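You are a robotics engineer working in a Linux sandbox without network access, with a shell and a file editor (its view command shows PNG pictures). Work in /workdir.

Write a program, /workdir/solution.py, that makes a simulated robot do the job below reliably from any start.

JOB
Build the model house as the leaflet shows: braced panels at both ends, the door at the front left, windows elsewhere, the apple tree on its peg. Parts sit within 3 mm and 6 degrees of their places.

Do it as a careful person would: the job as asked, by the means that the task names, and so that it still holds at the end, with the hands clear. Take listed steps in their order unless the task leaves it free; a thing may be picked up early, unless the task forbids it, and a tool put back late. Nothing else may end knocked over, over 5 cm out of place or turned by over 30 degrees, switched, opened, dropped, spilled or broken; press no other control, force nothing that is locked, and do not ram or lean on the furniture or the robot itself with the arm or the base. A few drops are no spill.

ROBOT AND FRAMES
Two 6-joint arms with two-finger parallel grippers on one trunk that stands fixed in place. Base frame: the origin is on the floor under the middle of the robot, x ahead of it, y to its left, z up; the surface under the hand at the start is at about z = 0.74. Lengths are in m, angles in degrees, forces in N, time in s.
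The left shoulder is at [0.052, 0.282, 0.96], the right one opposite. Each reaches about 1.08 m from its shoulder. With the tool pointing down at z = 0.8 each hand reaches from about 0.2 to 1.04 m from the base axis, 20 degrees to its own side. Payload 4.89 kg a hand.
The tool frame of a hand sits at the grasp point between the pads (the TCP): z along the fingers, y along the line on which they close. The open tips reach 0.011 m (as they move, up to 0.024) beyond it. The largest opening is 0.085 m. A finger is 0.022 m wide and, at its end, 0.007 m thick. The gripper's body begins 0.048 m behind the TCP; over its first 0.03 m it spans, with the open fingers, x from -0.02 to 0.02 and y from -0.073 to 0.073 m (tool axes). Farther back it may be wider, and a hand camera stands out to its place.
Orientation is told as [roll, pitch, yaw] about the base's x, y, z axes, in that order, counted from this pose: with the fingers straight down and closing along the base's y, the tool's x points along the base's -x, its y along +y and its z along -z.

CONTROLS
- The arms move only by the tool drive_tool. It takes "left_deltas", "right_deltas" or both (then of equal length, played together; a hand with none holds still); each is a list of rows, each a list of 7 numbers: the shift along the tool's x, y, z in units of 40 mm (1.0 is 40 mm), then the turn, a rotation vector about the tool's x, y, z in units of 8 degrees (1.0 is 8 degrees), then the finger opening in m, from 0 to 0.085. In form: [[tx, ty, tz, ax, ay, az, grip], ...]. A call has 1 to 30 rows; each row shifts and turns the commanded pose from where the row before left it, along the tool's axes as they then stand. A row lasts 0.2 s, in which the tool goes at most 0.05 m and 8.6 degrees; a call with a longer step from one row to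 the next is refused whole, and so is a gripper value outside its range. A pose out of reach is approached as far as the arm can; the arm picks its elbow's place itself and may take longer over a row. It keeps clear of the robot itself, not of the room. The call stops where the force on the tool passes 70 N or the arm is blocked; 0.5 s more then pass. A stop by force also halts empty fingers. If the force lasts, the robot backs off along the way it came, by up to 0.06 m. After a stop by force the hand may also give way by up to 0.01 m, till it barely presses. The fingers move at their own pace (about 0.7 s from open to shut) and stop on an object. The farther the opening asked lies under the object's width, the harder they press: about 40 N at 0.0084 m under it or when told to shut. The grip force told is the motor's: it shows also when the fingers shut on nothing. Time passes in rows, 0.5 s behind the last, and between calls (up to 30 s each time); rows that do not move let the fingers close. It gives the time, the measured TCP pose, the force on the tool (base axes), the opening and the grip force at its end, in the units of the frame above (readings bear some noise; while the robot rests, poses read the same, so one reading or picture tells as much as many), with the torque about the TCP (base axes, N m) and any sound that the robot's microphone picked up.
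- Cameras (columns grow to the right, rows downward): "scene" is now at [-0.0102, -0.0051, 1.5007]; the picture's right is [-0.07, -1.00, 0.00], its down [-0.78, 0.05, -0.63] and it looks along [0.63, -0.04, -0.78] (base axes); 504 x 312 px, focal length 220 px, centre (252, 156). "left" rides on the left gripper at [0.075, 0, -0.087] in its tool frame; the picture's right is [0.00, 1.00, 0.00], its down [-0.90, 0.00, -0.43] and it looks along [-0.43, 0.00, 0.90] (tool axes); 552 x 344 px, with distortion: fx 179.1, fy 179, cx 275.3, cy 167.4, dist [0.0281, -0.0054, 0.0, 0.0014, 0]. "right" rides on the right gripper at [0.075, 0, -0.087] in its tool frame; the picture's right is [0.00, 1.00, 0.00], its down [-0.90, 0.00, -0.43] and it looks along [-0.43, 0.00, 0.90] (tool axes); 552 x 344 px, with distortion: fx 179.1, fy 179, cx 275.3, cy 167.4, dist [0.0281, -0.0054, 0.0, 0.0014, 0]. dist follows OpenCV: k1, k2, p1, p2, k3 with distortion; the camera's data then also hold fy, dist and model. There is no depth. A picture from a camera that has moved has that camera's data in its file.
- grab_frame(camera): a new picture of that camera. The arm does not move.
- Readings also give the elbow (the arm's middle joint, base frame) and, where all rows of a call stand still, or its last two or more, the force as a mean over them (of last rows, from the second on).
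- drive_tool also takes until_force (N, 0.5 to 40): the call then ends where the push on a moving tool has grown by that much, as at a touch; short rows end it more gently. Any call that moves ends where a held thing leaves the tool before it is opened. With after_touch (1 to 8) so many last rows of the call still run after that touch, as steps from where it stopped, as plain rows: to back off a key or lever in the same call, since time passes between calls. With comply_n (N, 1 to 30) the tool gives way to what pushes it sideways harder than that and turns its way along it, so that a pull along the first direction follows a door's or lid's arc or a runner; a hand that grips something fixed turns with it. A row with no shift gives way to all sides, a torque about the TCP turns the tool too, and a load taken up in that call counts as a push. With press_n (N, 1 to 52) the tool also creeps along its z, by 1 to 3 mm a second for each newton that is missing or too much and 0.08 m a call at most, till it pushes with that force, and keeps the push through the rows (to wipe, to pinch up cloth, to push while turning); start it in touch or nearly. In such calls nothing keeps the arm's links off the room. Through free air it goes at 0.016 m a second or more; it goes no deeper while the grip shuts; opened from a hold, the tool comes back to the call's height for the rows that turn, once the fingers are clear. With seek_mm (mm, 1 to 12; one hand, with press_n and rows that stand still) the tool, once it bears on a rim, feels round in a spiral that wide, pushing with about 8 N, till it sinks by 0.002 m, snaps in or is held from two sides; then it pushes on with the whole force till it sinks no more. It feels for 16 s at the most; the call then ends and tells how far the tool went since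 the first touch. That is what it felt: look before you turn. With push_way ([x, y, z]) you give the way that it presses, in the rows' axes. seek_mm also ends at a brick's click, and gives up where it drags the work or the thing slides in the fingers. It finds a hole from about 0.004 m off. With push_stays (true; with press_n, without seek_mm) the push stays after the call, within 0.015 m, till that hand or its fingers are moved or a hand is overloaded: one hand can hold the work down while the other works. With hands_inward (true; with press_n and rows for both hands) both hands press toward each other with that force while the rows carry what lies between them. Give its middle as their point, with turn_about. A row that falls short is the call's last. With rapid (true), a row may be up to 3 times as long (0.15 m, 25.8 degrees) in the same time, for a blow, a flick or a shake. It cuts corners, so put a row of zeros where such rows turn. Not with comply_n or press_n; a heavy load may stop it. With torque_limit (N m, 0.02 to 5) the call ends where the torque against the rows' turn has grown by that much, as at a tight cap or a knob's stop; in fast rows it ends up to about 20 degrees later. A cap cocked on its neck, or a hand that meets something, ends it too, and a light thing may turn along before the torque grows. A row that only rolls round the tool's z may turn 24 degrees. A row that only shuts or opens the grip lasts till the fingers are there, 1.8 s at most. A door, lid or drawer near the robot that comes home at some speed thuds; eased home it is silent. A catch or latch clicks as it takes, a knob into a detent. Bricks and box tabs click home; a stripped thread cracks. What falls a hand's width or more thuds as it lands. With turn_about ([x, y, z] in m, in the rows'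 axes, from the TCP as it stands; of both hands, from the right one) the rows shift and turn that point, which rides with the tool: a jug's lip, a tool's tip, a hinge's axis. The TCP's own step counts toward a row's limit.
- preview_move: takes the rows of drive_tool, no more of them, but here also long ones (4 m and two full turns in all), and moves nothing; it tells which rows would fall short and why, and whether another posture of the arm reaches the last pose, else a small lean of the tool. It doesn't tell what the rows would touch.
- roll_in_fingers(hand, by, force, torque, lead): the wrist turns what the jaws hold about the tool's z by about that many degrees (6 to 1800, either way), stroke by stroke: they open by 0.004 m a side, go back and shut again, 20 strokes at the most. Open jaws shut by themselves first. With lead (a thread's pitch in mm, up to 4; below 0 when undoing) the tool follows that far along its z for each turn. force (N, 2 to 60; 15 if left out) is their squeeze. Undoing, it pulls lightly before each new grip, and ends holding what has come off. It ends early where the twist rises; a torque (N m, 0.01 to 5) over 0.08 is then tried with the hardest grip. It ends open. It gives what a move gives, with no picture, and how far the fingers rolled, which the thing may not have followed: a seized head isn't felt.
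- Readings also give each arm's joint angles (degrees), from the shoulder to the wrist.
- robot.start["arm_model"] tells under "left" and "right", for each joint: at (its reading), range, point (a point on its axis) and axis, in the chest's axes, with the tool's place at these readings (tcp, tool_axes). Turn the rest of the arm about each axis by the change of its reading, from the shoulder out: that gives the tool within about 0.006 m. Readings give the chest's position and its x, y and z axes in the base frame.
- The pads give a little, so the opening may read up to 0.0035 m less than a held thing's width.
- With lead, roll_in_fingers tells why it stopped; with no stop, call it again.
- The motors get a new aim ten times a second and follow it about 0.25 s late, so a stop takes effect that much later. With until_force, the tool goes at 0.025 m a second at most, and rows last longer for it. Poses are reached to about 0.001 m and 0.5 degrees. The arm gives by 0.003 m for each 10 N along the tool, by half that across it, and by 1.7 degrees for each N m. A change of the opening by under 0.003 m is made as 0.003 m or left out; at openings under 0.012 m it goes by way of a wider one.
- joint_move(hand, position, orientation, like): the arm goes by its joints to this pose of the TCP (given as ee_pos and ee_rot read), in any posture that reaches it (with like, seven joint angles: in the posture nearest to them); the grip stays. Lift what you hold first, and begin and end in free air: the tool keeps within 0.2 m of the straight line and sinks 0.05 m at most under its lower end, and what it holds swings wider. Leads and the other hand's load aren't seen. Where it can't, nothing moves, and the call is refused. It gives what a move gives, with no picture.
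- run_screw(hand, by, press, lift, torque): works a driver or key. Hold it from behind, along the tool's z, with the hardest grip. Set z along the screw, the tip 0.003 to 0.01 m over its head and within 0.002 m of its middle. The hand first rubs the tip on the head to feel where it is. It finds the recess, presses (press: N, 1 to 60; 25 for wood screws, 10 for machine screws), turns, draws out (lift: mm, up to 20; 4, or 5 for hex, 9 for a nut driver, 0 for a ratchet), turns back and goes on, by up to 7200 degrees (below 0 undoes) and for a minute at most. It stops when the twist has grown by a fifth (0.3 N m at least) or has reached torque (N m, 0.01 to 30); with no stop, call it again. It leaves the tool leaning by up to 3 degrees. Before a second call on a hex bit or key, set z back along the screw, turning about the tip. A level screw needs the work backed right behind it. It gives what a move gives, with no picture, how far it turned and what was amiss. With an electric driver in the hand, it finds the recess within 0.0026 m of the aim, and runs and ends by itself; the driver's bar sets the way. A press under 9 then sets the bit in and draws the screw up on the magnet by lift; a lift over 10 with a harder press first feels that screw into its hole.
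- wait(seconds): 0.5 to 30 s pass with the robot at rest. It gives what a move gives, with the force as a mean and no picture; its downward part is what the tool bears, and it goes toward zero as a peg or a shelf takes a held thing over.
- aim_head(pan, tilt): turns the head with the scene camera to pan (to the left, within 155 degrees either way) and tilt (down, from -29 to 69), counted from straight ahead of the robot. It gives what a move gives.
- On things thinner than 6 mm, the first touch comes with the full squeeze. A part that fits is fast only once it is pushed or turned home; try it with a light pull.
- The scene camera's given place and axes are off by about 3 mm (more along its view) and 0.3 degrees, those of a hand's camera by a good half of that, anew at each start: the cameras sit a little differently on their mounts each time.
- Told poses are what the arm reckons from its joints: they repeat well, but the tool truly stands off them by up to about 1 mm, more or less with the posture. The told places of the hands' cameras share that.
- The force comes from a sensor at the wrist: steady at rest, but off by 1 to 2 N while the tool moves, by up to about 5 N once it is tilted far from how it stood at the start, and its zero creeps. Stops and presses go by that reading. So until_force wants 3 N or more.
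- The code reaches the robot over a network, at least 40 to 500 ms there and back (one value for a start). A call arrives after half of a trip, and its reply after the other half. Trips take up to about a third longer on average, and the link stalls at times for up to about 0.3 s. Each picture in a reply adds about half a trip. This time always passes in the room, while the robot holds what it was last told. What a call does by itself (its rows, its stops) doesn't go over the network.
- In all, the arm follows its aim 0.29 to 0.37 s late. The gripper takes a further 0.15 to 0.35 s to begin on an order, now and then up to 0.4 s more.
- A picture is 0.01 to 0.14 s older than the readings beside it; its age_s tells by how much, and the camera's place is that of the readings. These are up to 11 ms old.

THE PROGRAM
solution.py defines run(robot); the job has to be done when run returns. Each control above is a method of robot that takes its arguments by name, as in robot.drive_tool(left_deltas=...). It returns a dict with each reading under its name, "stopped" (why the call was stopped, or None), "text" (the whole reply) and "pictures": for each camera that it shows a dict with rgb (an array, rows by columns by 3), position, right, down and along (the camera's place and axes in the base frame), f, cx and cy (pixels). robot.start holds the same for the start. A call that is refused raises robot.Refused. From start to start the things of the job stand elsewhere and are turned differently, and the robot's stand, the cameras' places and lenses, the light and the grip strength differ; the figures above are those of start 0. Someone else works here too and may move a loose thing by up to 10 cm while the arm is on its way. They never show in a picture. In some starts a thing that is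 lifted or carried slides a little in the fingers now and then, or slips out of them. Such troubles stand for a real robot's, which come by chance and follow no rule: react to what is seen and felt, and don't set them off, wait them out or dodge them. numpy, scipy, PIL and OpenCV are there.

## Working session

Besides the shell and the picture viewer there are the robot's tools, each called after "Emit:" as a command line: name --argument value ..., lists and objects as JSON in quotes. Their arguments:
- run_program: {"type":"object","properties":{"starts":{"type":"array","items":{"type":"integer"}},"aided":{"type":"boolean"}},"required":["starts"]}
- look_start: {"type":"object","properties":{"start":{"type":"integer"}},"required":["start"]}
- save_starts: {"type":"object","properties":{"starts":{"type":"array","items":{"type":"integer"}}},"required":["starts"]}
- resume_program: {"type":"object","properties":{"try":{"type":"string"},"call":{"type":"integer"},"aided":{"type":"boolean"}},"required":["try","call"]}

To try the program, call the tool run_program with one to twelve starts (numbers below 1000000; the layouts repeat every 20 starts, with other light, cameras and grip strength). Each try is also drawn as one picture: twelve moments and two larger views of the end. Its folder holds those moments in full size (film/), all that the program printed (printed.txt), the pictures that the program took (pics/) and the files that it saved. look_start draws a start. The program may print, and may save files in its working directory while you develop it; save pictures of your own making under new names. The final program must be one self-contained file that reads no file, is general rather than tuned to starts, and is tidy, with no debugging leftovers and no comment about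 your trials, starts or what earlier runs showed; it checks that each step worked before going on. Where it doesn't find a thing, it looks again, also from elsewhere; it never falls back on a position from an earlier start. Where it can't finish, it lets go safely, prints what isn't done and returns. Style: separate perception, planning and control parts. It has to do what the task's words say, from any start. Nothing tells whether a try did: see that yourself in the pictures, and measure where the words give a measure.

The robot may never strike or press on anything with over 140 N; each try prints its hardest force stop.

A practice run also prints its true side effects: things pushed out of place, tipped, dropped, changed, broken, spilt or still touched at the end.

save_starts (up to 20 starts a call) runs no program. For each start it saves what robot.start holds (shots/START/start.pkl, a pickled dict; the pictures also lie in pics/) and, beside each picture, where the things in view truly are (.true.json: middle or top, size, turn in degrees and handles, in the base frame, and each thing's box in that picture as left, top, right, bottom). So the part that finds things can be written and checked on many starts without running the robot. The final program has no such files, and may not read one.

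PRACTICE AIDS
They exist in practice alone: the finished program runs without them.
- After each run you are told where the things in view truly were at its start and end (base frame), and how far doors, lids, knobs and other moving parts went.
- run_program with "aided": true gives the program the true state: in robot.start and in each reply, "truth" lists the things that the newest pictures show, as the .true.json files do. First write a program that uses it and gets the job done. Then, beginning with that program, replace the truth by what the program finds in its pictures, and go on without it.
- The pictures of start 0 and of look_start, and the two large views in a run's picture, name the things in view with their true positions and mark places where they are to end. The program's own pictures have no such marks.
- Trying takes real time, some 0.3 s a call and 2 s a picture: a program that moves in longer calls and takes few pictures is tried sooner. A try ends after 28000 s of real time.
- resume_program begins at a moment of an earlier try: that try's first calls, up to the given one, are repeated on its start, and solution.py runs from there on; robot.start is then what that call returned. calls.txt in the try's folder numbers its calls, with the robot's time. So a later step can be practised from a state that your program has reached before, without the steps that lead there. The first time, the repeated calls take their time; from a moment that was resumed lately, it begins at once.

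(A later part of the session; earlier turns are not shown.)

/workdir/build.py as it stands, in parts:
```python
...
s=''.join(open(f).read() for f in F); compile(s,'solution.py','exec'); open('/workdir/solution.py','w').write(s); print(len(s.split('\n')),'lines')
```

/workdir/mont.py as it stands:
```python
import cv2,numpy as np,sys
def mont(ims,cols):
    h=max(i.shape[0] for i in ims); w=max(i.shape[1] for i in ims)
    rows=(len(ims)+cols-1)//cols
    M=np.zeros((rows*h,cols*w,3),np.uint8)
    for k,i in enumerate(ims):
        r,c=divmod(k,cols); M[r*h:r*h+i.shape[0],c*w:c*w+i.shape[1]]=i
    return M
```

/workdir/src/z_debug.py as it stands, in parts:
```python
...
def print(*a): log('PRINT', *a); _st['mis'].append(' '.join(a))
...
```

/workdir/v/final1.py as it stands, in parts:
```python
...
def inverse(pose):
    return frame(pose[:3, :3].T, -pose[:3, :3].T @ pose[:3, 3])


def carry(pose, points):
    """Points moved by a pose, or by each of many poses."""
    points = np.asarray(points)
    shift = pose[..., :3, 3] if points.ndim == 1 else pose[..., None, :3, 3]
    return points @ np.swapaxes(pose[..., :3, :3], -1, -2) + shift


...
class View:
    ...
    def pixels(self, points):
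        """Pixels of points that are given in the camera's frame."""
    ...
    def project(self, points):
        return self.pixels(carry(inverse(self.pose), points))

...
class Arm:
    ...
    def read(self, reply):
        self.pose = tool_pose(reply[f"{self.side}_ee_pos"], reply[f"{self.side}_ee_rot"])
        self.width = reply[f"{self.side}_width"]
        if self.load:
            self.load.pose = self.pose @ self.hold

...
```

```bash
cd /workdir && sed -n 1330,1800p solution.py
```

```text
# =============================================================================
# Planning
# =============================================================================

TOOL_DOWN = np.diag([-1.0, 1.0, -1.0])


def tool_pose(position, angles):
    """The tool's pose from its position and its roll, pitch and yaw."""
    return frame(Rotation.from_euler("xyz", angles, degrees=True).as_matrix() @ TOOL_DOWN, position)


def lean_of(tool):
    """Angle between the fingers and straight down, for one pose or many."""
    return np.degrees(np.arccos(np.clip(-tool[..., 2, 2], -1, 1)))


class Linkage:
    """An arm's geometry, for finding its elbow-up posture at a pose of the tool."""

    def __init__(self, model, chest):
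        points, side = np.array(model["point"]) + chest, np.array(model["axis"][1])
        fingers = np.array(model["tool_axes"][2])
        tcp = np.array(model["tcp"]) + chest
        flat = points - np.outer((points - points[0]) @ side, side)
        self.foot = points[0]
        self.offsets = (points[[1, 4, 5]] - points[0]) @ side
        self.upper, self.fore = np.linalg.norm(flat[3] - flat[1]), np.linalg.norm(flat[4] - flat[3])
        self.hand = (tcp - points[5]) @ fingers
        self.neck = np.linalg.norm(tcp - self.hand * fingers - points[5])

    def posture(self, tool):
        """The last joint's angle and the places of the joints; None if the pose is out of reach."""
        wrist = tool[:3, 3] - self.hand * tool[:3, 2]
        x, y, _ = wrist - self.foot
        if np.hypot(x, y) < 0.2:
            return None
        heading = np.arctan2(y, x) - np.arcsin(self.offsets[2] / np.hypot(x, y))
        ahead = np.array([np.cos(heading), np.sin(heading), 0])
        side = np.cross(UP, ahead)
        neck = np.cross(tool[:3, 2], side)
        if np.linalg.norm(neck) < 0.35:
            return None
        knuckle = wrist - self.neck * unit(neck)
        out, rise = (knuckle - self.foot) @ ahead, (knuckle - self.foot) @ UP
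        span = np.hypot(out, rise)
        if not 0.2 < span < self.upper + self.fore - 0.005:
            return None
        slope = np.arctan2(rise, out) + np.arccos(
            (self.upper ** 2 + span ** 2 - self.fore ** 2) / (2 * self.upper * span))
        elbow = self.foot + self.upper * (np.cos(slope) * ahead + np.sin(slope) * UP)
        upper_side, fore_side, wrist_side = self.offsets[:, None] * side
        joints = [self.foot + upper_side, elbow + upper_side, elbow + fore_side,
                  knuckle - wrist_side + fore_side, knuckle, wrist, wrist + 0.1 * tool[:3, 2]]
        return np.degrees(np.arctan2(-side @ tool[:3, 0], side @ tool[:3, 1])), np.array(joints)


WIDEST = 0.085
FLYING_HEIGHT = TABLE_Z + 0.105
HOVER = 0.018
SEATED = 0.002
MOST_LEAN = 61.0
SPHERE = 0.063 * unit(np.array([p for p in itertools.product((-1, 0, 1), (-1, 0, 1), (-1, 0)) if any(p)]))


def hand_at(opening):
    return hand_shape(round(float(np.clip(opening, 0, WIDEST)), 3))


def hand_cloud(opening):
    return np.vstack([hand_at(opening).cloud, CAMERA_HOUSING.cloud])


EMPTY_HAND = np.vstack([hand_cloud(opening) for opening in (0, 0.03, 0.06, WIDEST)])


def spine(joints):
    """Points along the links between some joints."""
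    return np.linspace(joints[:-1], joints[1:], 5).reshape(-1, 3)


def arm_cloud(joints):
    """Points on the underside of the forearm and the wrist."""
    return (spine(joints[2:])[:, None] + SPHERE).reshape(-1, 3)


def backed(tool, way):
    """The pose drawn back along the fingers."""
    return shifted(tool, -way * tool[:3, 2])


class Grip:
    """A way to hold a part: the tool's pose in the part's frame, and the width between the pads.

    contact is the middle of the patch where the pads bear, in the tool's frame.
    """

    PAD = np.array([(x, 0, z) for x in np.arange(-10, 11, 2.5) for z in -np.arange(1, 34, 2.5)]) * MM

    def __init__(self, shape, pose, width=0.0, contact=(0, 0, 0), cost=0.0):
        self.shape, self.pose, self.width, self.contact, self.cost = shape, pose, width, contact, cost
        self.opening = min(width + 0.012, WIDEST)

    def retreat(self):
        """How far the hand has to draw back for its fingers to be well clear of the part."""
        points = carry(inverse(self.pose), self.shape.cloud)
        near = points[np.abs(points[:, 0]) < 0.014, 2]
        return finger_tip(self.width) * MM - near.min() + 0.018

    def fits(self):
        """Whether nothing but the pads touches the part, also on the way in."""
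        poses = [self.pose, backed(self.pose, 0.5 * self.retreat)]
        return (all(self.shape.gap(carry(p, hand_cloud(self.opening))).min() > MM for p in poses)
                and self.shape.gap(carry(self.pose, hand_cloud(self.width + 0.002))).min() > 0.3 * MM)


@functools.cache
def grips_of(kind):
    """All grips of a kind in which both pads bear on it; a shallow bite, small contact and long leverage cost more."""
    shape, grips = kind.shape, []
    for way, width, aims in kind.jaws:
        first = -Z if abs(way[2]) < 0.1 else X
        tip = finger_tip(width) * MM
        pad = Grip.PAD + tip * Z
        for angle, sign in itertools.product(range(0, 360, 15), (1, -1)):
            fingers = turn(way, angle) @ first
            rotation = np.column_stack([np.cross(sign * way, fingers), sign * way, fingers])
            choices = [(rank, bite) for rank in range(len(aims)) for bite in (3, 6, 10, 16)]
            poses = frames([rotation] * len(choices), [aims[i] + (bite * MM - tip) * fingers for i, bite in choices])
            bearing = np.all([shape.gap(carry(poses, pad + side * (width / 2 - 1.6 * MM) * Y)) < 0
                              for side in (-1, 1)], axis=0)
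            for (rank, bite), pose, cells in zip(choices, poses, bearing):
                if cells.sum() >= 2:
                    contact = pad[cells].mean(0)
                    lever = (carry(inverse(pose), shape.balance) - contact)[[0, 2]]
                    cost = 3 / np.sqrt(cells.sum()) + np.linalg.norm(lever * (25, 4)) + 0.1 * rank + 4 / bite ** 2
                    grips.append(Grip(shape, pose, width, contact, cost))
    return grips


class Move:
    """A planned move of a part: which arm holds it how, where it is to go, and the move that takes over there."""

    def __init__(self, arm, grip, goal, then=None):
        self.arm, self.grip, self.goal, self.then = arm, grip, goal, then


@functools.cache
def hands_agree(one, two):
    """Whether two hands can have these grips on one part, and each come and go while the other holds."""
    for still, moving in ((one, two), (two, one)):
        body = Shape(hand_at(still.width).solids + CAMERA_HOUSING.solids)
        for way in (0, 0.015, 0.04):
            points = carry(inverse(still.pose) @ backed(moving.pose, way), hand_cloud(moving.opening))
            if body.gap(points).min() < 0.007:
                return False
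    return True


class Planner:
    """Finds grips, places and paths that keep the hands clear of everything in the scene."""

    def __init__(self, scene, arms):
        self.scene, self.arms = scene, arms
        self.parked = {arm.sign: spine(arm.linkage.posture(arm.home)[1]) for arm in arms}
        self.failures = collections.Counter()

    @staticmethod
    def hand_fits(relief, grip, tool):
        """Whether the hand has room to come in, close and open at a pose."""
        wide = hand_cloud(grip.opening)
        return (relief.clearance(carry(tool, hand_cloud(grip.width))) > 1.3 * MM
                and all(relief.clearance(carry(backed(tool, share * grip.retreat), wide)) > 1.3 * MM
                        for share in (0, 0.3, 0.6, 1)))

    def reaches(self, arm, relief, tools):
        """The last joint's angle if the arm can take all of these poses while the other is parked, else None."""
        postures = [arm.linkage.posture(tool) for tool in tools]
        if any(p is None or abs(p[0]) > 168 or relief.clearance(arm_cloud(p[1])) < 0.005
               or cdist(spine(p[1]), self.parked[-arm.sign]).min() < 0.21 for p in postures):
            return None
        return postures[0][0]

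    def works(self, arm, relief, grip, pose, hover=0.0):
        """The last joint's angle if an arm can take or leave a part at a pose, else None."""
        tool = pose @ grip.pose
        lift = max(0.06, hover + 0.02)
        return self.reaches(arm, relief, [tool, backed(tool, grip.retreat), raised(tool, lift)])

    def takes(self, part, relief, most_lean=MOST_LEAN):
        """The grips with which a part can be taken where it lies, best first, with their costs."""
        grips = grips_of(part.kind)
        leans = lean_of(part.pose @ np.array([g.pose for g in grips]))
        costs = np.array([g.cost + 0.15 * self.failures[part, g] ** 2 for g in grips]) + leans / 60
        for i in np.argsort(costs, kind="stable"):
            if leans[i] <= most_lean and self.hand_fits(relief, grips[i], part.pose @ grips[i].pose) and grips[i].fits:
                yield grips[i], costs[i]

    def leaves(self, arm, relief, grip, goals, hover, most_lean=MOST_LEAN):
        """The goals at which an arm can leave a part: each with its lean and the last joint's angle."""
        tools = goals @ grip.pose
        for goal, tool, lean in zip(goals, tools, lean_of(tools)):
            roll = self.works(arm, relief, grip, goal, hover) if lean <= most_lean else None
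            if roll is not None and self.hand_fits(relief, grip, tool):
                yield goal, lean, roll

    def direct(self, part, goals, hover=0.0, most_lean=MOST_LEAN):
        """The best move of a part to one of the goals with one hand, or None."""
        relief = self.scene.relief(self.scene.with_load(part)).widened(0.002)
        best, least = None, np.inf
        for grip, cost in self.takes(part, relief):
            if cost > least - 0.4:
                break
            for arm in self.arms:
                first = self.works(arm, relief, grip, part.pose)
                if first is None:
                    continue
                stretch = np.linalg.norm(part.middle() - arm.linkage.foot) + 0.1 * self.failures[part, arm]
                for goal, lean, roll in self.leaves(arm, relief, grip, goals, hover, most_lean):
                    sight = np.linspace(goal[:3, 3], carry(goal @ grip.pose, CAMERA_AT), 30) + hover * UP
                    total = (cost + lean / 60 + abs(roll - first) / 250 + abs(roll) / 1000 + stretch
                             + np.linalg.norm(goal[:2, 3] - part.pose[:2, 3]) + 0.5 * (relief.clearance(sight) < -MM))
                    if total < least:
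                        best, least = Move(arm, grip, goal), total
        return best

    def spots(self, part, count=3, near=None):
        """Free places on the table for a part: near a point, or else near the part and toward the base."""
        scene = self.scene
        grid = np.dstack(np.meshgrid(np.arange(0.2, 0.9, 0.01), np.arange(-0.7, 0.7, 0.01), TABLE_Z))
        taken = scene.relief([part]).widened(0.005).level(grid) > TABLE_Z + MM
        room = 0.01 * cv2.distanceTransform(np.uint8(~taken), cv2.DIST_L2, 5) - part.shape.radius
        edge = within(scene.table, grid) - part.shape.radius
        away = np.linalg.norm(grid - part.middle(), axis=2)
        costs = (0.7 * away + np.linalg.norm(grid - scene.base.middle(), axis=2) if near is None
                 else np.linalg.norm(grid - near, axis=2))
        costs += 8 * np.maximum(0.075 - room, 0) + 8 * np.maximum(0.09 - edge, 0)
        costs[(room < 0.015) | (edge < 0.02) | (scene.stands(part) & (away < 0.1))] = np.inf
        spots = []
        while len(spots) < count and np.isfinite(costs.min()):
            spots.append(grid[np.unravel_index(costs.argmin(), costs.shape)])
            costs[np.linalg.norm(grid - spots[-1], axis=2) < 0.09] = np.inf
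        return spots

    @staticmethod
    def lying_at(shape, rest, spots):
        """Poses of a shape in one of its rests, on the spots and turned all ways."""
        centred = shifted(rest, -carry(rest, shape.middle) * (1, 1, 0))
        return np.array([upright(*spot, yaw) @ centred for spot in spots for yaw in range(0, 360, 30)])

    def meeting(self, part, first, second, spots):
        """A pose in the air at which one move's hand can pass a part to the other's, or None."""
        right, left = (m.grip.pose[:3, 2] for m in sorted((first, second), key=lambda m: m.arm.sign))
        down, side = unit(right + left), unit(right - left)
        level = np.array([np.cross(side, -down), side, -down])
        relief = self.scene.relief([part]).widened(0.015)
        cloud = np.vstack([carry(m.grip.pose, hand_cloud(m.grip.opening)) for m in (first, second)]
                          + [part.shape.cloud])
        for lift, spot, tilt, yaw in itertools.product((0.03, 0.08), spots, (0, -20, -40, 20), (0, 25, -25)):
            rotation = turn(Z, yaw) @ turn(Y, tilt) @ level
            pose = frame(rotation, spot - rotation @ part.shape.middle)
            pose = raised(pose, lift - relief.clearance(carry(pose, cloud)))
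            if all(self.reaches(m.arm, relief, [backed(pose @ m.grip.pose, way) for way in (0, m.grip.retreat + 0.08)])
                   is not None for m in (first, second)):
                return pose
        return None

    def handover(self, part, goals):
        """The best move of a part to one of the goals in which one hand passes it to the other, or None."""
        relief = self.scene.relief([part]).widened(0.002)
        firsts = [(Move(arm, grip, None), cost + 0.1 * self.failures[part, arm])
                  for grip, cost in itertools.islice(self.takes(part, relief), 40)
                  for arm in self.arms if self.works(arm, relief, grip, part.pose) is not None]
        if not firsts:
            return None
        seconds = list(self.takes(Thing(part.shape, goals[0], part.kind), Relief([], TABLE_Z)))
        pairs = [(one + two + 0.15 * self.failures[part, grip] ** 2, first, grip)
                 for first, one in firsts for grip, two in seconds
                 if -0.72 < first.grip.pose[:3, 2] @ grip.pose[:3, 2] < 0.1]
        spots = self.spots(part, near=np.array([0.5, 0, TABLE_Z]))
        for _, first, grip in sorted(pairs, key=lambda pair: pair[0])[:4000]:
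            if hands_agree(first.grip, grip):
                arm = next(a for a in self.arms if a is not first.arm)
                ends = list(self.leaves(arm, relief, grip, goals, 0.0))
                second = ends and Move(arm, grip, min(ends, key=lambda end: abs(end[2]))[0])
                place = self.meeting(part, first, second, spots) if ends else None
                if place is not None:
                    return Move(first.arm, first.grip, place, second)
        return None

    def rearrangement(self, part):
        """A move that stands a part up in the open or, failing that, lays it there; or None."""
        shape, spots = part.shape, self.spots(part)
        if not spots:
            return None
        standing = self.lying_at(shape, shape.rests[0], spots)
        move = self.direct(part, standing) or self.handover(part, standing)
        if move or self.scene.stands(part) or self.failures[part] > 3:
            return move
        self.failures[part] += 1
        spots = self.spots(part, near=np.array([0.55, np.clip(part.middle()[1], -0.3, 0.3), TABLE_Z]))
        for rest in sorted(shape.rests[1:], key=lambda r: -r[2, :3] @ part.pose[2, :3]) if spots else ():
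            move = move or self.direct(part, self.lying_at(shape, rest, spots))
        return move

    def resting_place(self, arm):
        """Where an arm can set its load down, upright if its grip allows; or None."""
        part = arm.load
        relief, spots = self.scene.relief([part]).widened(0.002), self.spots(part)
        for rest in part.shape.rests if spots else ():
            ends = list(self.leaves(arm, relief, arm.grip, self.lying_at(part.shape, rest, spots), 0.0))
            if ends:
                return min(ends, key=lambda end: np.linalg.norm(end[0] - part.pose))[0]
        return None

    def blocker(self, part):
        """The part to take away first so that there is room to grip another one, or None."""
        scene = self.scene
        near = [p for p in scene.parts if p is not part and p.pose is not None
                and np.linalg.norm(p.middle() - part.middle()) < 0.1 + p.shape.radius]
        grips = [g for g, _ in itertools.islice(self.takes(part, scene.relief([part, *near]).widened(0.002)), 60)]
        hindered = {grip: [] for grip in grips}
        for other in near:
            relief = Relief([other], TABLE_Z).widened(0.002)
            for grip in grips:
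                if not self.hand_fits(relief, grip, part.pose @ grip.pose):
                    hindered[grip] += [p for p in scene.with_load(other) if p not in hindered[grip]]
        fewest = min(filter(None, hindered.values()), key=len, default=[])
        return max((p for p in fewest if len(scene.with_load(p)) == 1), key=lambda p: p.middle()[2], default=None)

    def dragging(self, part):
        """A move in which shut fingers bear on top of a part and draw it toward free room, or None."""
        relief, tried = self.scene.relief([part]).widened(0.002), self.failures[part, "dragged"]
        points, normals = carry(part.pose, part.shape.skin[0]), part.shape.skin[1] @ part.pose[:3, :3].T
        crest = Relief([part], TABLE_Z).widened(0.004).level(points)
        tops = points[(normals[:, 2] > 0.5) & (points[:, 2] > crest - 0.004)]
        tops = tops[np.argsort(np.linalg.norm(tops - carry(part.pose, part.shape.balance), axis=1))]
        crowd = copy.copy(relief)
        crowd.heights = cv2.blur(cv2.blur(relief.heights, (81, 81)), (81, 81))
        ends = [part.middle() + 0.04 * turn(UP, angle) @ X for angle in range(0, 360, 30)]
        ends = sorted((end for end in ends if within(self.scene.table, end) > 0.05),
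                      key=lambda end: crowd.level(end) + 0.05 * np.linalg.norm(end - (0.5, 0, TABLE_Z)))
        fingers = frame(position=-finger_tip(0) * MM * Z)
        turned = [(0, lean, yaw) for lean in (0, 20, -20, 35, -35) for yaw in range(0, 360, 30)]
        for end, angles, top in itertools.product(ends[tried // 2:][:4], turned, tops[::1 + len(tops) // 8]):
            tool, way = tool_pose(top, angles) @ fingers, end - part.middle()
            path = [raised(tool, 0.03), tool, shifted(tool, way / 2), shifted(tool, way)]
            if tried < 6 and all(relief.clearance(carry(pose, hand_cloud(0))) > 0.002 for pose in path):
                for arm in self.arms:
                    if self.reaches(arm, relief, path) is not None:
                        return Move(arm, Grip(part.shape, tool), shifted(part.pose, way))
        return None

    def airspace(self, without=(), more=()):
        """The relief that a hand keeps above in flight; a missing thing may lie on top of anything."""
        relief = self.scene.relief(without, more).widened(0.012)
        size = 1.4 * max((thing.shape.radius for thing in self.scene.missing()), default=0)
        if size:
            piled = np.minimum(relief.widened(size / 3).heights + size, TABLE_Z + 0.25)
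            relief.heights = np.maximum(relief.heights, piled)
        return relief

    def aloft(self, arm, relief, tool):
        """The pose raised until the empty hand is well clear; None if the arm can't take it."""
        tool = raised(tool, max(0, 0.022 - relief.clearance(carry(tool, EMPTY_HAND))))
        return None if self.reaches(arm, relief, [tool]) is None else tool

    def side_view(self, arm, tool):
        """A pose that is turned crosswise to another one, for a second look at what lies below it; or None."""
        relief = self.airspace()
        poses = [self.aloft(arm, relief, tool @ upright(yaw=angle)) for angle in (-80, 80)]
        roll = (arm.linkage.posture(tool) or [0])[0]
        poses = [pose for pose in poses if pose is not None and abs(arm.linkage.posture(pose)[0] - roll) < 120]
        return min(poses, key=lambda pose: turn_between(pose, arm.pose), default=None)

    def viewpoints(self, arm, point, distance, yaws=(45, 135, -135, -45), lean=12):
        """Poses from which an arm's camera sees a point from several sides, above the fingers."""
        relief = self.airspace()
        x, y, _ = point - arm.linkage.foot
        sight = turn(Y, -12) @ Z
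        for yaw in sorted(yaws):
            rotation = turn(UP, np.degrees(np.arctan2(y, x)) + yaw) @ turn(Y, -lean) @ TOOL_DOWN
            tool = self.aloft(arm, relief, frame(rotation, point - rotation @ (distance * sight + CAMERA_AT)))
            if tool is not None:
                yield tool

    def route(self, arm, goal, others=()):
        """The way to a pose: straight up, across above everything on the way, and straight down."""
        start, cloud, floor = arm.pose, EMPTY_HAND, FLYING_HEIGHT
        if arm.load:
            cloud, floor = np.vstack([hand_cloud(arm.width), carry(arm.hold, arm.load.shape.cloud)]), TABLE_Z + 0.035
        relief = self.airspace([arm.load], others)
        rolls = [(arm.linkage.posture(pose) or [0])[0] for pose in (start, goal)]
        first, last = (pose @ upright(yaw=roll) for pose, roll in zip((start, goal), rolls))
        across = np.linalg.norm(goal[:2, 3] - start[:2, 3])
        turning = turn_between(first, last) + abs(rolls[1] - rolls[0])
        count = 1 + int(max(across / 0.018, turning / 4))
        poses = [blend(first, last, s) @ upright(yaw=-np.interp(s, (0, 1), rolls))
                 for s in np.linspace(0, 1, count + 1)]
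        heights = []
        for pose in poses:
            points, posture = carry(pose, cloud), arm.linkage.posture(pose)
            clearances = [relief.clearance(points) - 0.022, points[:, 2].min() - floor]
            if posture:
                clearances.append(relief.clearance(arm_cloud(posture[1])) - 0.02)
            heights.append(pose[2, 3] - min(0, *clearances))
        steps = np.abs(np.arange(count + 1)[:, None] - np.arange(count + 1))
        heights = (np.array(heights) - 0.015 * np.maximum(steps - 1, 0)).max(1)
        flight = [raised(pose, height - pose[2, 3]) for pose, height in zip(poses, heights)]
        return [flight[0], *flight[:-1:2], flight[-1], flight[-1], goal]


# =============================================================================
# Control
# =============================================================================

class Mishap(Exception):
    """A step went otherwise than planned; the things named have to be looked at again."""

    def __init__(self, text, *things, place=None):
        super().__init__(text)
        self.things = [thing for thing in things if thing]
        self.place = self.things[0].middle() if place is None else place


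class Stuck(Exception):
    """The job cannot be finished."""


class Arm:
    """One arm with its hand and camera. While it has a load, hold is that part's pose in the tool."""

    def __init__(self, robot, side):
        self.robot, self.side, self.sign = robot, side, 1 if side == "left" else -1
        self.linkage = Linkage(robot.start["arm_model"][side], np.array(robot.start["chest position"]))
        self.home = tool_pose((0.33, 0.58 * self.sign, 1.1), (0, 0, 0))
        self.mount, self.opening = np.eye(4), WIDEST
        self.load = self.grip = self.hold = None
        self.read(robot.start)

    def read(self, reply):
        self.pose = tool_pose(reply[f"{self.side}_ee_pos"], reply[f"{self.side}_ee_rot"])
        self.width = reply[f"{self.side}_width"]
        if self.load:
            self.load.pose = self.pose @ self.hold

    def hand(self):
        return Thing(hand_at(self.width), self.pose)

    def near(self, goal, distance, angle=180):
        return np.linalg.norm(self.pose[:3, 3] - goal[:3, 3]) < distance and turn_between(self.pose, goal) < angle

    def drive(self, goals, stride=0.045, **options):
        """Drives the tool through poses, and gives the reason if it was stopped."""
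        rows, last = [], self.pose
        for goal in goals:
            count = 1 + int(max(np.linalg.norm(goal[:3, 3] - last[:3, 3]) / stride, turn_between(last, goal) / 8.4))
            poses = [blend(last, goal, share) for share in np.linspace(0, 1, count + 1)]
            for before, after in zip(poses, poses[1:]):
                step = inverse(before) @ after
                rows.append([*step[:3, 3] / 0.04, *turn_vector(step[:3, :3]) / 8, self.opening])
            last = goal
        for first in range(0, len(rows), 30):
            width = self.width
            reply = self.robot.drive_tool(**{f"{self.side}_deltas": np.array(rows[first:first + 30]).tolist()},
                                          **options)
            self.read(reply)
            if self.load and (self.width < width - 0.003 or "left the tool" in (reply["stopped"] or "")):
```

```bash
cd /workdir && sed -n 1800,2280p solution.py
```

```text
            if self.load and (self.width < width - 0.003 or "left the tool" in (reply["stopped"] or "")):
                self.report_slip()
            if reply["stopped"]:
                return reply["stopped"]
        return None

    def report_slip(self):
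        """Gives up a load that has slipped; if the fingers have caught it again, it is set down on the spot."""
        part, place = self.load, self.load.middle()
        self.load = part.pose = None
        self.read(self.robot.wait(seconds=1.5))
        if self.width > 0.002:
            self.set_down()
        raise Mishap(f"the {part.kind.name} slipped out of the fingers", part, place=place)

    def go(self, *goals):
        """Moves through free air; if it can't get there, it goes back the way it came."""
        way = [self.pose, *goals]
        stopped = self.drive(goals)
        if not stopped and not self.near(goals[-1], 0.002, 1) and self.near(goals[-1], 0.02, 8):
            stopped = self.drive(goals[-1:], until_force=8)
        if stopped or not self.near(goals[-1], 0.005, 3):
            place = self.pose[:3, 3]
            nearest = np.argmin([np.linalg.norm(p[:3, 3] - place) + MM * turn_between(p, self.pose) for p in way])
            self.drive(way[:max(nearest, 1)][::-1])
            raise Mishap(f"the {self.side} hand did not get where it was sent", self.load, place=place)

    def feel(self, *goals, stride=0.004, force=4):
        """Moves gently until it gets there or touches something; true at a touch."""
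        return self.drive(goals, stride, until_force=force) is not None

    def set_fingers(self, opening):
        self.opening = float(opening)
        self.drive([self.pose])

    def close_on(self, part, grip):
        self.set_fingers(0)
        if abs(self.width - grip.width) > 0.0035:
            self.grip = grip
            self.release()
            raise Mishap(f"the fingers did not close on the {part.kind.name} as planned", part)
        off = (inverse(self.pose) @ part.pose @ grip.pose)[:3, 3]
        self.load, self.grip, self.hold = part, grip, shifted(inverse(grip.pose), off * (1, 0, 1))

    def release(self, farther=0.0):
        """Opens the fingers and draws them back from the part."""
        self.load = None
        self.set_fingers(min(WIDEST, max(self.grip.opening, self.width + 0.008)))
        self.go(backed(self.pose, self.grip.retreat + farther))

    def set_down(self):
        """Lowers the hand until what it holds rests on something, and lets go."""
        self.feel(raised(self.pose, TABLE_Z + 0.02 - self.pose[2, 3]), stride=0.005)
        self.release()

    def look(self, others):
        picture = self.robot.grab_frame(camera=self.side)["pictures"][self.side]
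        return View(picture, self.mount, [self.hand(), *others])


class Hands:
    """The skills of the two arms: looking, taking, inserting, setting down and handing over."""

    SURVEY = ((0.50, 0.42, 8), (0.78, 0.45, 5), (0.72, 0.10, 5), (0.50, 0.10, 8))
    # Where a part is lowered in turn while it lands on the edge of its seat: along and across the pads, in mm.
    PROBES = ((0, 0), (-0.4, 0), (0, 0), (-0.8, 0), (0, 0.6), (0, -0.6), (0.7, 0), (-0.7, 0.5), (-0.7, -0.5),
              (0, 0), (-1.4, 0), (0.7, 0.6), (0.7, -0.6), (1.4, 0), (0, 1.3), (0, -1.3), (-2.3, 0), (2.3, 0))

    def __init__(self, robot, scene):
        self.arms = [Arm(robot, "right"), Arm(robot, "left")]
        self.scene = scene
        self.planner = Planner(scene, self.arms)

    def other(self, arm):
        return self.arms[1 - self.arms.index(arm)]

    def travel(self, arm, goal, opening=None, alone=True):
        """Takes a hand to a pose by a safe route, with the other arm out of the way unless it is needed."""
        other = self.other(arm)
        if alone:
            self.park(other)
        route = self.planner.route(arm, goal, [other.hand()])
        if opening is not None and not arm.load:
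            if opening > arm.opening and not arm.near(route[0], 0.002):
                arm.go(route[0])
            arm.opening = float(opening)
        arm.go(*route)

    def park(self, arm):
        if not arm.near(arm.home, 0.02):
            self.travel(arm, arm.home, alone=False)

    def look(self, arm):
        return arm.look([self.other(arm).hand()])

    def survey(self, shift):
        """Pictures of the whole table from above."""
        views = []
        for arm in self.arms:
            for x, y, pitch in self.SURVEY:
                self.travel(arm, tool_pose((x - shift, (y + shift) * arm.sign, 1.08), (0, pitch, 0)), WIDEST)
                views.append(self.look(arm))
        return views

    def look_around(self, point, distance=0.24, arm=None, **options):
        """Close pictures of a place from several sides, by the arm that can get round it best."""
        nearest = sorted([arm] if arm else self.arms, key=lambda a: np.linalg.norm(point - a.linkage.foot))
        rounds = [(a, list(self.planner.viewpoints(a, point, distance, **options))) for a in nearest]
        arm, tools = max(rounds, key=lambda r: len(r[1]))
        views = []
        for tool in tools:
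            self.travel(arm, tool, WIDEST)
            views.append(self.look(arm))
        return views

    def measure(self, views, *things):
        for thing in things:
            if not self.scene.follow(thing, views):
                raise Mishap(f"the {thing.kind.name} is not where it should be", thing)

    def check_around(self, views, point):
        """Makes sure that the things near a point are still in their places."""
        doubted = [t for t in self.scene.doubted(views) if np.linalg.norm(t.middle() - point) < 0.2]
        doubted = [t for t in doubted if all(t is not arm.load for arm in self.arms)]
        if doubted:
            raise Mishap(f"the {doubted[0].kind.name} has been moved", *doubted)

    def measure_load(self, arm, doubt=1.0):
        """Measures how the part sits in the fingers, and gives the picture; with little doubt only slides count."""
        view = self.look(arm).expect(self.scene.backdrop([arm.load]))
        if self.scene.lost(arm.load, view):
            arm.set_fingers(0)
        sway = 2.0 if arm.load.kind is TREE else 0.25
        steady = doubt * np.array([0.4 * MM, 0.25 * MM, 0.4 * MM, sway, sway, 0.2])
        arm.load.pose = find_held(arm.load.shape, arm.pose @ arm.hold, view,
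                                  arm.pose[:3, :3], carry(arm.pose, arm.grip.contact), steady)
        arm.hold = inverse(arm.pose) @ arm.load.pose
        return view

    def take(self, part, move):
        """Grips a part; false if a close look shows that the move has to be planned anew."""
        scene, arm, grip, before = self.scene, move.arm, move.grip, part.pose
        above, views = backed(part.pose @ grip.pose, grip.retreat), []
        for tool in (self.planner.side_view(arm, above), above):
            if tool is not None:
                self.travel(arm, tool, grip.opening)
                views.append(self.look(arm))
        self.measure(views, *scene.carrier(part), part)
        self.check_around(views[-1:], part.middle())
        if np.linalg.norm(part.pose[:3, 3] - before[:3, 3]) > 0.006 or turn_between(part.pose, before) > 6:
            return False
        if not self.planner.hand_fits(scene.relief(scene.with_load(part)).widened(0.001), grip, part.pose @ grip.pose):
            return False
        self.reach_for(arm, part, grip)
        scene.free(part)
        scene.cornered.discard(part)
        return True

    @staticmethod
    def reach_for(arm, part, grip):
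        tool = part.pose @ grip.pose
        arm.go(backed(tool, grip.retreat - 0.01))
        if arm.feel(backed(tool, grip.retreat - 0.014), tool, stride=0.005) and not arm.near(tool, 0.003):
            arm.go(backed(arm.pose, grip.retreat))
            raise Mishap(f"the fingers met something on their way to the {part.kind.name}", part)
        arm.close_on(part, grip)

    @staticmethod
    def lower(arm, goal, entry):
        """Lines the load up just above its seat and lowers it until it bears on something; gives its height then."""
        part, tool = arm.load, goal @ inverse(arm.hold)
        if not (arm.feel(raised(tool, entry + 0.007), stride=0.005)
                or arm.feel(raised(tool, entry + 0.0035), raised(tool, -0.01))):
            raise Mishap(f"nothing bears the {part.kind.name} at its place", part)
        if SEATED < part.pose[2, 3] - goal[2, 3] < entry - 0.003:
            arm.drive([arm.pose] * 8, press_n=7, comply_n=2)
        return part.pose[2, 3] - goal[2, 3]

    def insert(self, arm, seat, twin):
        """Brings the load into its seat, as that twin of its pose."""
        scene, part = self.scene, arm.load
        self.travel(arm, raised(scene.target(seat) @ twin @ inverse(arm.hold), seat.entry + HOVER))
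        for count, (along, across) in enumerate(self.PROBES):
            views = [self.measure_load(arm, 0.05 if count else 1.0)]
            self.measure(views, scene.base)
            self.check_around(views, part.middle())
            goal, tool = scene.target(seat) @ twin, arm.pose
            offset = along * np.cross(tool[:3, 1], tool[:3, 2] * UP) / max(abs(tool[2, 2]), 0.5) + across * tool[:3, 1]
            if part.pose[2, 3] - goal[2, 3] < seat.entry + 0.004:
                arm.go(raised(tool, goal[2, 3] + seat.entry + 0.01 - part.pose[2, 3]))
            height = self.lower(arm, shifted(goal, MM * offset * (1, 1, 0)), seat.entry)
            if height < SEATED:
                return
            arm.go(raised(arm.pose, max(seat.entry + 0.012 - height, 0.005)))
        raise Mishap(f"the {part.kind.name} does not go into its place", part, scene.base)

    def install(self, part, seat, move):
        scene, arm = self.scene, move.arm
        twin = inverse(scene.target(seat)) @ move.goal
        self.travel(arm, raised(move.goal @ move.grip.pose, max(seat.entry + HOVER, 0.05)), WIDEST)
        self.measure([self.look(arm)], scene.base, *(scene.seated[s] for s in seat.on))
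        if not self.take(part, move):
            return
        self.insert(arm, seat, twin)
        part.pose, scene.seated[seat] = scene.target(seat) @ twin, part
        arm.release()
        self.measure([self.look(arm)], scene.base, part)

    def adjust(self, part, seat, move):
        """Sets a seated part a little way along in its seat, with all that it holds up."""
        arm, way, group = move.arm, move.goal[:3, 3] - part.pose[:3, 3], self.scene.with_load(part)
        self.planner.failures[part, "adjusted"] += 1
        if not self.take(part, move):
            return
        goals = [shifted(member.pose, way) for member in group]
        for _ in range(6):
            arm.go(raised(arm.pose, 0.012))
            self.lower(arm, goals[0], SEATED)
            if np.linalg.norm((part.pose - goals[0])[:2, 3]) < 0.55 * MM:
                break
        for member, goal in zip(group, goals):
            member.pose = goal
        self.scene.seated[seat] = part
        arm.release()

    def put_down(self, arm, goal):
        """Sets the load down on the table."""
        part = arm.load
        self.travel(arm, raised(goal @ inverse(arm.hold), 0.03))
        self.measure_load(arm)
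        arm.feel(raised(goal @ inverse(arm.hold), 0.012), raised(goal @ inverse(arm.hold), -0.008), force=3.5)
        part.pose = shifted(goal, (part.pose[:3, 3] - goal[:3, 3]) * (1, 1, 0))
        arm.release()

    def hand_over(self, part, move):
        """Passes the load of the move's first arm to the second one."""
        giver, taker, grip = move.arm, move.then.arm, move.then.grip
        self.travel(giver, move.goal @ inverse(giver.hold))
        self.measure_load(giver)
        self.travel(taker, backed(part.pose @ grip.pose, grip.retreat + 0.08), grip.opening, alone=False)
        taker.go(backed(part.pose @ grip.pose, grip.retreat))
        try:
            giver.set_fingers(0)
            self.measure([self.look(taker)], part)
            self.reach_for(taker, part, grip)
        except Mishap:
            taker.go(backed(taker.pose, 0.08))
            raise
        giver.release(0.08)

    def shift(self, part, move):
        """Carries out a move that ends on the table."""
        if not self.take(part, move):
            return
        if move.then:
            self.hand_over(part, move)
            move = move.then
        self.put_down(move.arm, move.goal)
        self.measure([self.look(move.arm)], part)

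    def drag(self, part, move):
        """Draws a part that can't be gripped a little way along, under the shut fingers."""
        arm, way = move.arm, move.goal[:3, 3] - part.pose[:3, 3]
        self.planner.failures[part, "dragged"] += 1
        self.travel(arm, raised(move.grip.pose, 0.02), 0)
        if arm.feel(raised(move.grip.pose, -0.006), force=3):
            arm.drive([arm.pose, shifted(arm.pose, way)], 0.005, press_n=4, push_way=(-UP @ arm.pose[:3, :3]).tolist())
        arm.go(raised(arm.pose, 0.04))
        raise Mishap(f"the {part.kind.name} had to be drawn into the open", part)

    def unload(self):
        """Sets down whatever the hands hold; where no free place is in reach, right below them."""
        for arm in self.arms:
            if arm.load and self.other(arm).load:
                arm.release(0.08)
            if arm.load:
                goal = self.planner.resting_place(arm)
                if goal is None:
                    arm.set_down()
                else:
                    self.put_down(arm, goal)


class Builder:
    """Does the job step by step, and takes stock whenever a step goes wrong."""

    SHIFTS = (0.0, 0.12, -0.04)
    MOST_STEPS = 250

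    def __init__(self, robot):
        self.scene = Scene()
        self.hands = Hands(robot, self.scene)
        self.planner = self.hands.planner
        self.chores = [self.first_look, *(functools.partial(self.calibrate, arm) for arm in self.hands.arms[::-1]),
                       self.read_rack]
        self.mishaps = []

    def first_look(self):
        """Finds the table and what stands on it."""
        scene, views = self.scene, []
        for shift in self.SHIFTS:
            views += self.hands.survey(shift)
            scene.table = find_table(views)
            if scene.table:
                scene.search(views, fallen=False)
            if all(thing.pose is not None for thing in (scene.leaflet, scene.base, scene.rack)):
                return
        raise Stuck("the base, the rack or the leaflet is not to be seen")

    def calibrate(self, arm):
        """Finds how a hand's camera sits on its mount, from pictures of the base."""
        base = self.scene.base
        views = self.hands.look_around(base.middle(), 0.21, arm, lean=0)
        views += self.hands.look_around(base.middle(), 0.3, arm, yaws=(-90, 0, 90), lean=20)
        if len(views) < 3:
            return
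        for view in views:
            view.expect(self.scene.backdrop([base]))
        mount, pose = find_mount(base.shape, base.pose, views)
        for view in views:
            view.pose = view.told @ mount
        if min(edge_share(base.shape, pose, [view]) for view in views) < 0.5:
            raise Mishap("the base is not where it should be", base)
        arm.mount = mount
        self.scene.move(base, pose)

    def read_rack(self):
        """Finds which panel stands where in the rack."""
        scene = self.scene
        views = self.hands.look_around(scene.rack.middle(), 0.28, lean=20)
        self.hands.measure(views, scene.rack)
        scene.sort_panels(views)

    def search(self):
        """Looks all over the table for what is missing."""
        scene = self.scene
        found, views = [], []
        for shift in self.SHIFTS:
            views += self.hands.survey(shift)
            scene.table = find_table(views) or scene.table
            found += scene.review(views)
            if not scene.missing():
                return self.examine(found)
        if scene.base.pose is not None:
            views = self.hands.look_around(scene.base.middle(), 0.22, yaws=range(-150, 180, 60), lean=-10)
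            found += scene.review(views)
        if scene.missing():
            raise Stuck(f"the {scene.missing()[0].kind.name} is nowhere to be seen")
        return self.examine(found)

    def examine(self, things):
        """Searches anew in close pictures for things that were found somewhere else, until two results agree."""
        scene = self.scene
        for thing in (thing for thing in things if thing.pose is not None):
            for distance in (0.22, 0.19, 0.25):
                before, middle = thing.pose, thing.middle()
                scene.forget(thing)
                scene.review(self.hands.look_around(middle, distance))
                if thing.pose is None or lie_alike(thing.shape, before, thing.pose):
                    break

    def take_stock(self, mishap):
        """Frees the hands and finds out what has changed around the place of a mishap."""
        scene = self.scene
        self.hands.unload()
        place = next((t.middle() for t in mishap.things if t.pose is not None), mishap.place)
        place = np.array([*place[:2], (scene.relief().level(place) + TABLE_Z) / 2])
        found = scene.review(self.hands.look_around(place, 0.27), mishap.things)
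        self.examine(found)

    def advance(self):
        """Brings the next part of the leaflet into place, or does what has to come before that."""
        scene, planner = self.scene, self.planner
        seat = next(s for s in SEATS if s not in scene.seated)
        strays = scene.strays()
        if seat.kind in (RIDGE, TREE) and not strays and self.centre_roof():
            return None
        parts = strays[:1] or sorted((p for p in scene.loose() if p.kind is seat.kind),
                                     key=lambda p: np.linalg.norm(p.middle() - scene.base.middle()))
        for part in parts:
            if part.kind is seat.kind and len(strays) < 2:
                move = planner.direct(part, twins(seat.kind, scene.target(seat)), seat.entry + HOVER, 31)
                if move:
                    return self.attempt(self.hands.install, part, move, seat=seat)
        for part in strays or parts:
            move = planner.rearrangement(part)
            if move:
                return self.attempt(self.hands.shift, part, move)
        for part in strays or parts:
            blocker, drag = planner.blocker(part), planner.dragging(part)
            move = blocker and planner.rearrangement(blocker)
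            if drag and (not move or blocker in scene.seated.values()):
                return self.attempt(self.hands.drag, part, drag)
            if move:
                scene.cornered.add(part)
                return self.attempt(self.hands.shift, blocker, move)
        raise Stuck(f"there is no way to grip the {(strays or parts)[0].kind.name}")

    def centre_roof(self):
        """Inspects the house and sets the roof right, which has play on the gables; false if it lies well."""
        scene = self.scene
        self.inspect()
        seat, roof = next((seat, part) for seat, part in scene.seated.items() if seat.kind is ROOF)
        offsets = np.array([scene.offset(part) for part in scene.with_load(roof)])
        if (np.linalg.norm(offsets, axis=1).max() < 1.5 * MM or np.linalg.norm(offsets.mean(0)) < 0.9 * MM
                or self.planner.failures[roof, "adjusted"] > 4):
            return False
        move = self.planner.direct(roof, np.array([shifted(roof.pose, -offsets.mean(0))]))
        if move:
            self.attempt(self.hands.adjust, roof, move, seat=seat)
        return move is not None

    def attempt(self, skill, part, move, **details):
        """Carries out a move; the planner will shy from its grips and arms if they keep failing."""
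        try:
            skill(part, move=move, **details)
        except Mishap:
            for leg in filter(None, (move, move.then)):
                self.planner.failures.update([(part, leg.grip), (part, leg.arm)])
            raise

    def inspect(self):
        """Looks at the house from all sides, and measures the seated parts that are in sight."""
        scene = self.scene
        views = self.hands.look_around(scene.base.middle() + 0.07 * UP, 0.3, lean=25)
        self.hands.measure(views, scene.base, *(p for p in scene.seated.values() if p not in scene.covered()))

    def sign_off(self):
        """Holds the latest measures against the tolerance."""
        for seat, part in self.scene.seated.items():
            if part not in self.scene.covered() and not self.scene.sits(part, seat):
                raise Stuck(f"the {part.kind.name} sits too far off its place")

    def build(self):
        scene = self.scene
        for _ in range(self.MOST_STEPS):
            try:
                if self.mishaps:
                    self.take_stock(self.mishaps[-1])
                    self.mishaps.pop()
                elif scene.missing() and self.chores[:1] != [self.first_look] and (
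                        not self.chores or scene.base.pose is None or scene.rack.pose is None):
                    self.search()
                elif self.chores:
                    self.chores[0]()
                    self.chores.pop(0)
                elif len(scene.seated) < len(SEATS):
                    self.advance()
                elif not self.centre_roof():
                    return self.sign_off()
            except Mishap as mishap:
                print(f"Looking again: {mishap}.")
                self.mishaps = self.mishaps[-2:] + [mishap]
        raise Stuck("too many steps went wrong")

    def withdraw(self):
        """Leaves both hands empty and clear of the table."""
        for _ in range(3):
            with contextlib.suppress(Mishap):
                self.hands.unload()
                for arm in self.hands.arms:
                    self.hands.park(arm)
                return


def run(robot):
    builder = Builder(robot)
    try:
        builder.build()
        print("The house is built.")
    except (Stuck, robot.Refused) as reason:
        print(f"Stopped: {reason}.")
        for name, count in collections.Counter(s.kind.name for s in SEATS if s not in builder.scene.seated).items():
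            print(f"Not in place: {count} x {name}.")
    finally:
        builder.withdraw()
```

```bash
cd /workdir && grep -n "project" src/*.py dev.py t_end.py chk.py build.py | head -20; cat dev.py | head -60; cat build.py; cat chk.py
```

```text
src/c_perception.py:54:    def project(self, points):
dev.py:19:        c=np.mean([view.project(carry(p,s.middle)) for s,p in items],0)
import glob,json,pickle,time,sys
FILES=sorted(glob.glob('/workdir/src/[a-y]*.py'),key=lambda f:(f.split('/')[-1][0],f.split('/')[-1][1]!='_',f))
for _f in FILES: exec(compile(open(_f).read(),_f,'exec'))
from mont import mont
np.set_printoptions(precision=2,suppress=True,linewidth=170)
def loadpic(base):
    p=json.load(open(base+'.json')); p['rgb']=cv2.imread(base+'.png')[:,:,::-1]; return p
_a=unit(np.array([-0.43,0,0.903])); CAMT=frame(np.array([[0,1,0],np.cross(_a,[0,1,0]),_a]).T,(0.075,0,-0.087))
def overlay(view,items,scale=3,crop=None,dots=True):
    im=cv2.resize(np.clip(view.rgb,0,255).astype(np.uint8)[:,:,::-1],None,fx=scale,fy=scale,interpolation=cv2.INTER_CUBIC)
    for shape,pose in items:
        placed=inverse(view.pose)@pose
        pts,n,found,w=trace_edges(view,shape,placed,1.5)
        px=view.pixels(carry(placed,pts))
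        for p,f,ww,nn in zip(px,found,w,n):
            c=(0,255,0) if ww>0 and abs((p-f)@nn)<0.7 else (0,0,255)
            if dots: cv2.circle(im,tuple(np.rint(((p+.5)*scale-.5)*16).astype(int)),12,c,-1,cv2.LINE_AA,4)
    if crop:
        c=np.mean([view.project(carry(p,s.middle)) for s,p in items],0)
        x,y=np.clip(c-crop/2,0,view.size-crop).astype(int); im=im[y*scale:(y+crop)*scale,x*scale:(x+crop)*scale]
    return im
def V(path,mount=np.eye(4),w=None):
    p=loadpic('/workdir/runs/'+path); v=View(p,mount,[]); v.w=p.get('w',0.085) if w is None else w; v.p=p
    v.own=[Thing(hand_at(v.w),v.told@inverse(CAMT))]; return v
PAL=np.array([(220,170,130),(20,50,100),(170,235,250),(90,170,230),(40,160,170),(40,170,40),(170,170,190),(80,70,60),(40,70,200),(200,80,0),(200,50,160),(0,0,0),(255,255,255),(128,0,128)],np.uint8)
def truth(s,cam='scene'): return json.load(open(f'/workdir/shots/{s%20}/pics/000_{cam}.true.json'))['things']

class FakeRobot:
    def __init__(s,n=0): s.start=pickle.load(open(f'/workdir/shots/{n%20}/start.pkl','rb'))
def restore(run,n,B=None):
    """builder state and view of picture n of a run"""
    d=glob.glob(f'/workdir/runs/{run}*')[0]; p=pickle.load(open(f'{d}/p{n:03d}.pkl','rb')); p['rgb']=cv2.imread(f'{d}/p{n:03d}.png')[:,:,::-1]; st=p['state']
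    arms=st['arms']; i=0 if p['side']=='right' else 1
    v=View(p,arms[i][2],[Thing(hand_at(a[1]),a[0]) for a in (arms[i],arms[1-i])]); v.state=st; v.arm=i
    if B is not None:
        s=B.scene
        for t,q in zip([s.leaflet,s.base,s.rack]+s.parts,st['poses']): t.pose=q
        if st['table']: s.table=Thing(Shape([box(*(2000*st['table'][1][:2]),(-30,0),TABLE)]),st['table'][0])
        s.seated={SEATS[k]:s.parts[j] for k,j in st['seated'].items()}; s.racked={k:s.parts[j] for k,j in st['racked'].items()}
        for a,(pose,w,m,h,l) in zip(B.hands.arms,arms): a.pose,a.width,a.mount,a.hold,a.load=pose,w,m,h,(None if l is None else s.parts[l])
    return v
import glob,sys
F=sorted(glob.glob('/workdir/src/[a-y]*.py'),key=lambda f:(f.split('/')[-1][0],f.split('/')[-1][1]!='_',f))
if 'final' not in sys.argv: F+=['/workdir/src/z_debug.py']+[a for a in sys.argv[1:]]
s=''.join(open(f).read() for f in F); compile(s,'solution.py','exec'); open('/workdir/solution.py','w').write(s); print(len(s.split('\n')),'lines')
"""python chk.py < pasted 'truly, at the end' lines : offsets of the listed parts from their places"""
import sys,re,numpy as np
SE={'grooved post':[(x,y,801,90) for x in(-76,0,76) for y in(-38,38)],'braced panel':[(-76,0,803,180,90),(76,0,803,180,90)],
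'window panel':[(-38,38,803,180),(38,38,803,180),(38,-38,803,180)],'door panel':[(-38,-38,803,180)],'loft floor':[(0,0,849,180)],'gable':[(-76,0,874,180),(76,0,874,180)],
'thatched roof':[(0,0,889,180)],'iris strip':[(0,0,940,180)],'chimney':[(-78,0,948,90),(78,0,948,90)],'apple tree':[(128,-52,794,1e-9)]}
for line in sys.stdin:
    T=[(n.strip(),np.array([x,y,z],float)*1000,float(a)) for n,x,y,z,a in re.findall(r'([a-z ]+) middle \[([-\d.]+), ([-\d.]+), ([-\d.]+)\], turned ([-\d.]+)',line)]
    if not T: continue
    _,b,ya=T[0]; best=None
    for d in np.linspace(-.5,.5,11):
        c,s=np.cos(np.radians(ya+d)),np.sin(np.radians(ya+d)); R=np.array([[c,-s],[s,c]]); o=b[:2]-17.5*R[:,0]; out=[]
        for n,p,a in T[1:]:
            if n not in SE: continue
            q=np.r_[(p[:2]-o)@R,p[2]]; e=min(SE[n],key=lambda e:np.linalg.norm(q-e[:3]))
            out.append((np.linalg.norm(q-e[:3]),abs((a-ya-(e[4] if len(e)>4 else 0)+e[3]/2)%e[3]-e[3]/2),n))
        k=sum(x[0]**2 for x in out)
        if best is None or k<best[0]: best=(k,out)
    w=max(best[1]); print(line[:12].split(':')[0],len(best[1]),'parts; worst %.1f mm (%s), worst turn %.0f deg'%(w[0],w[2],max(x[1] for x in best[1])))
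```

```bash
cd /workdir && python - <<'E'
p='src/c_perception.py'; s=open(p).read()
old='''    def project(self, points):
        return self.pixels(carry(inverse(self.pose), points))

'''
assert s.count(old)==1
open(p,'w').write(s.replace(old,''))
d=open('dev.py').read()
d=d.replace("from mont import mont\n","from mont import mont\nView.project=lambda self,points: self.pixels(carry(inverse(self.pose),points))\n")
open('dev.py','w').write(d)
E
python build.py final && diff solution.py v/final1.py; cp solution.py v/final2.py; python -c "import solution; print('imports')"; grep -c "\.project" solution.py
```

```text
2273 lines
610a611,613
>     def project(self, points):
>         return self.pixels(carry(inverse(self.pose), points))
> 
imports
0
```

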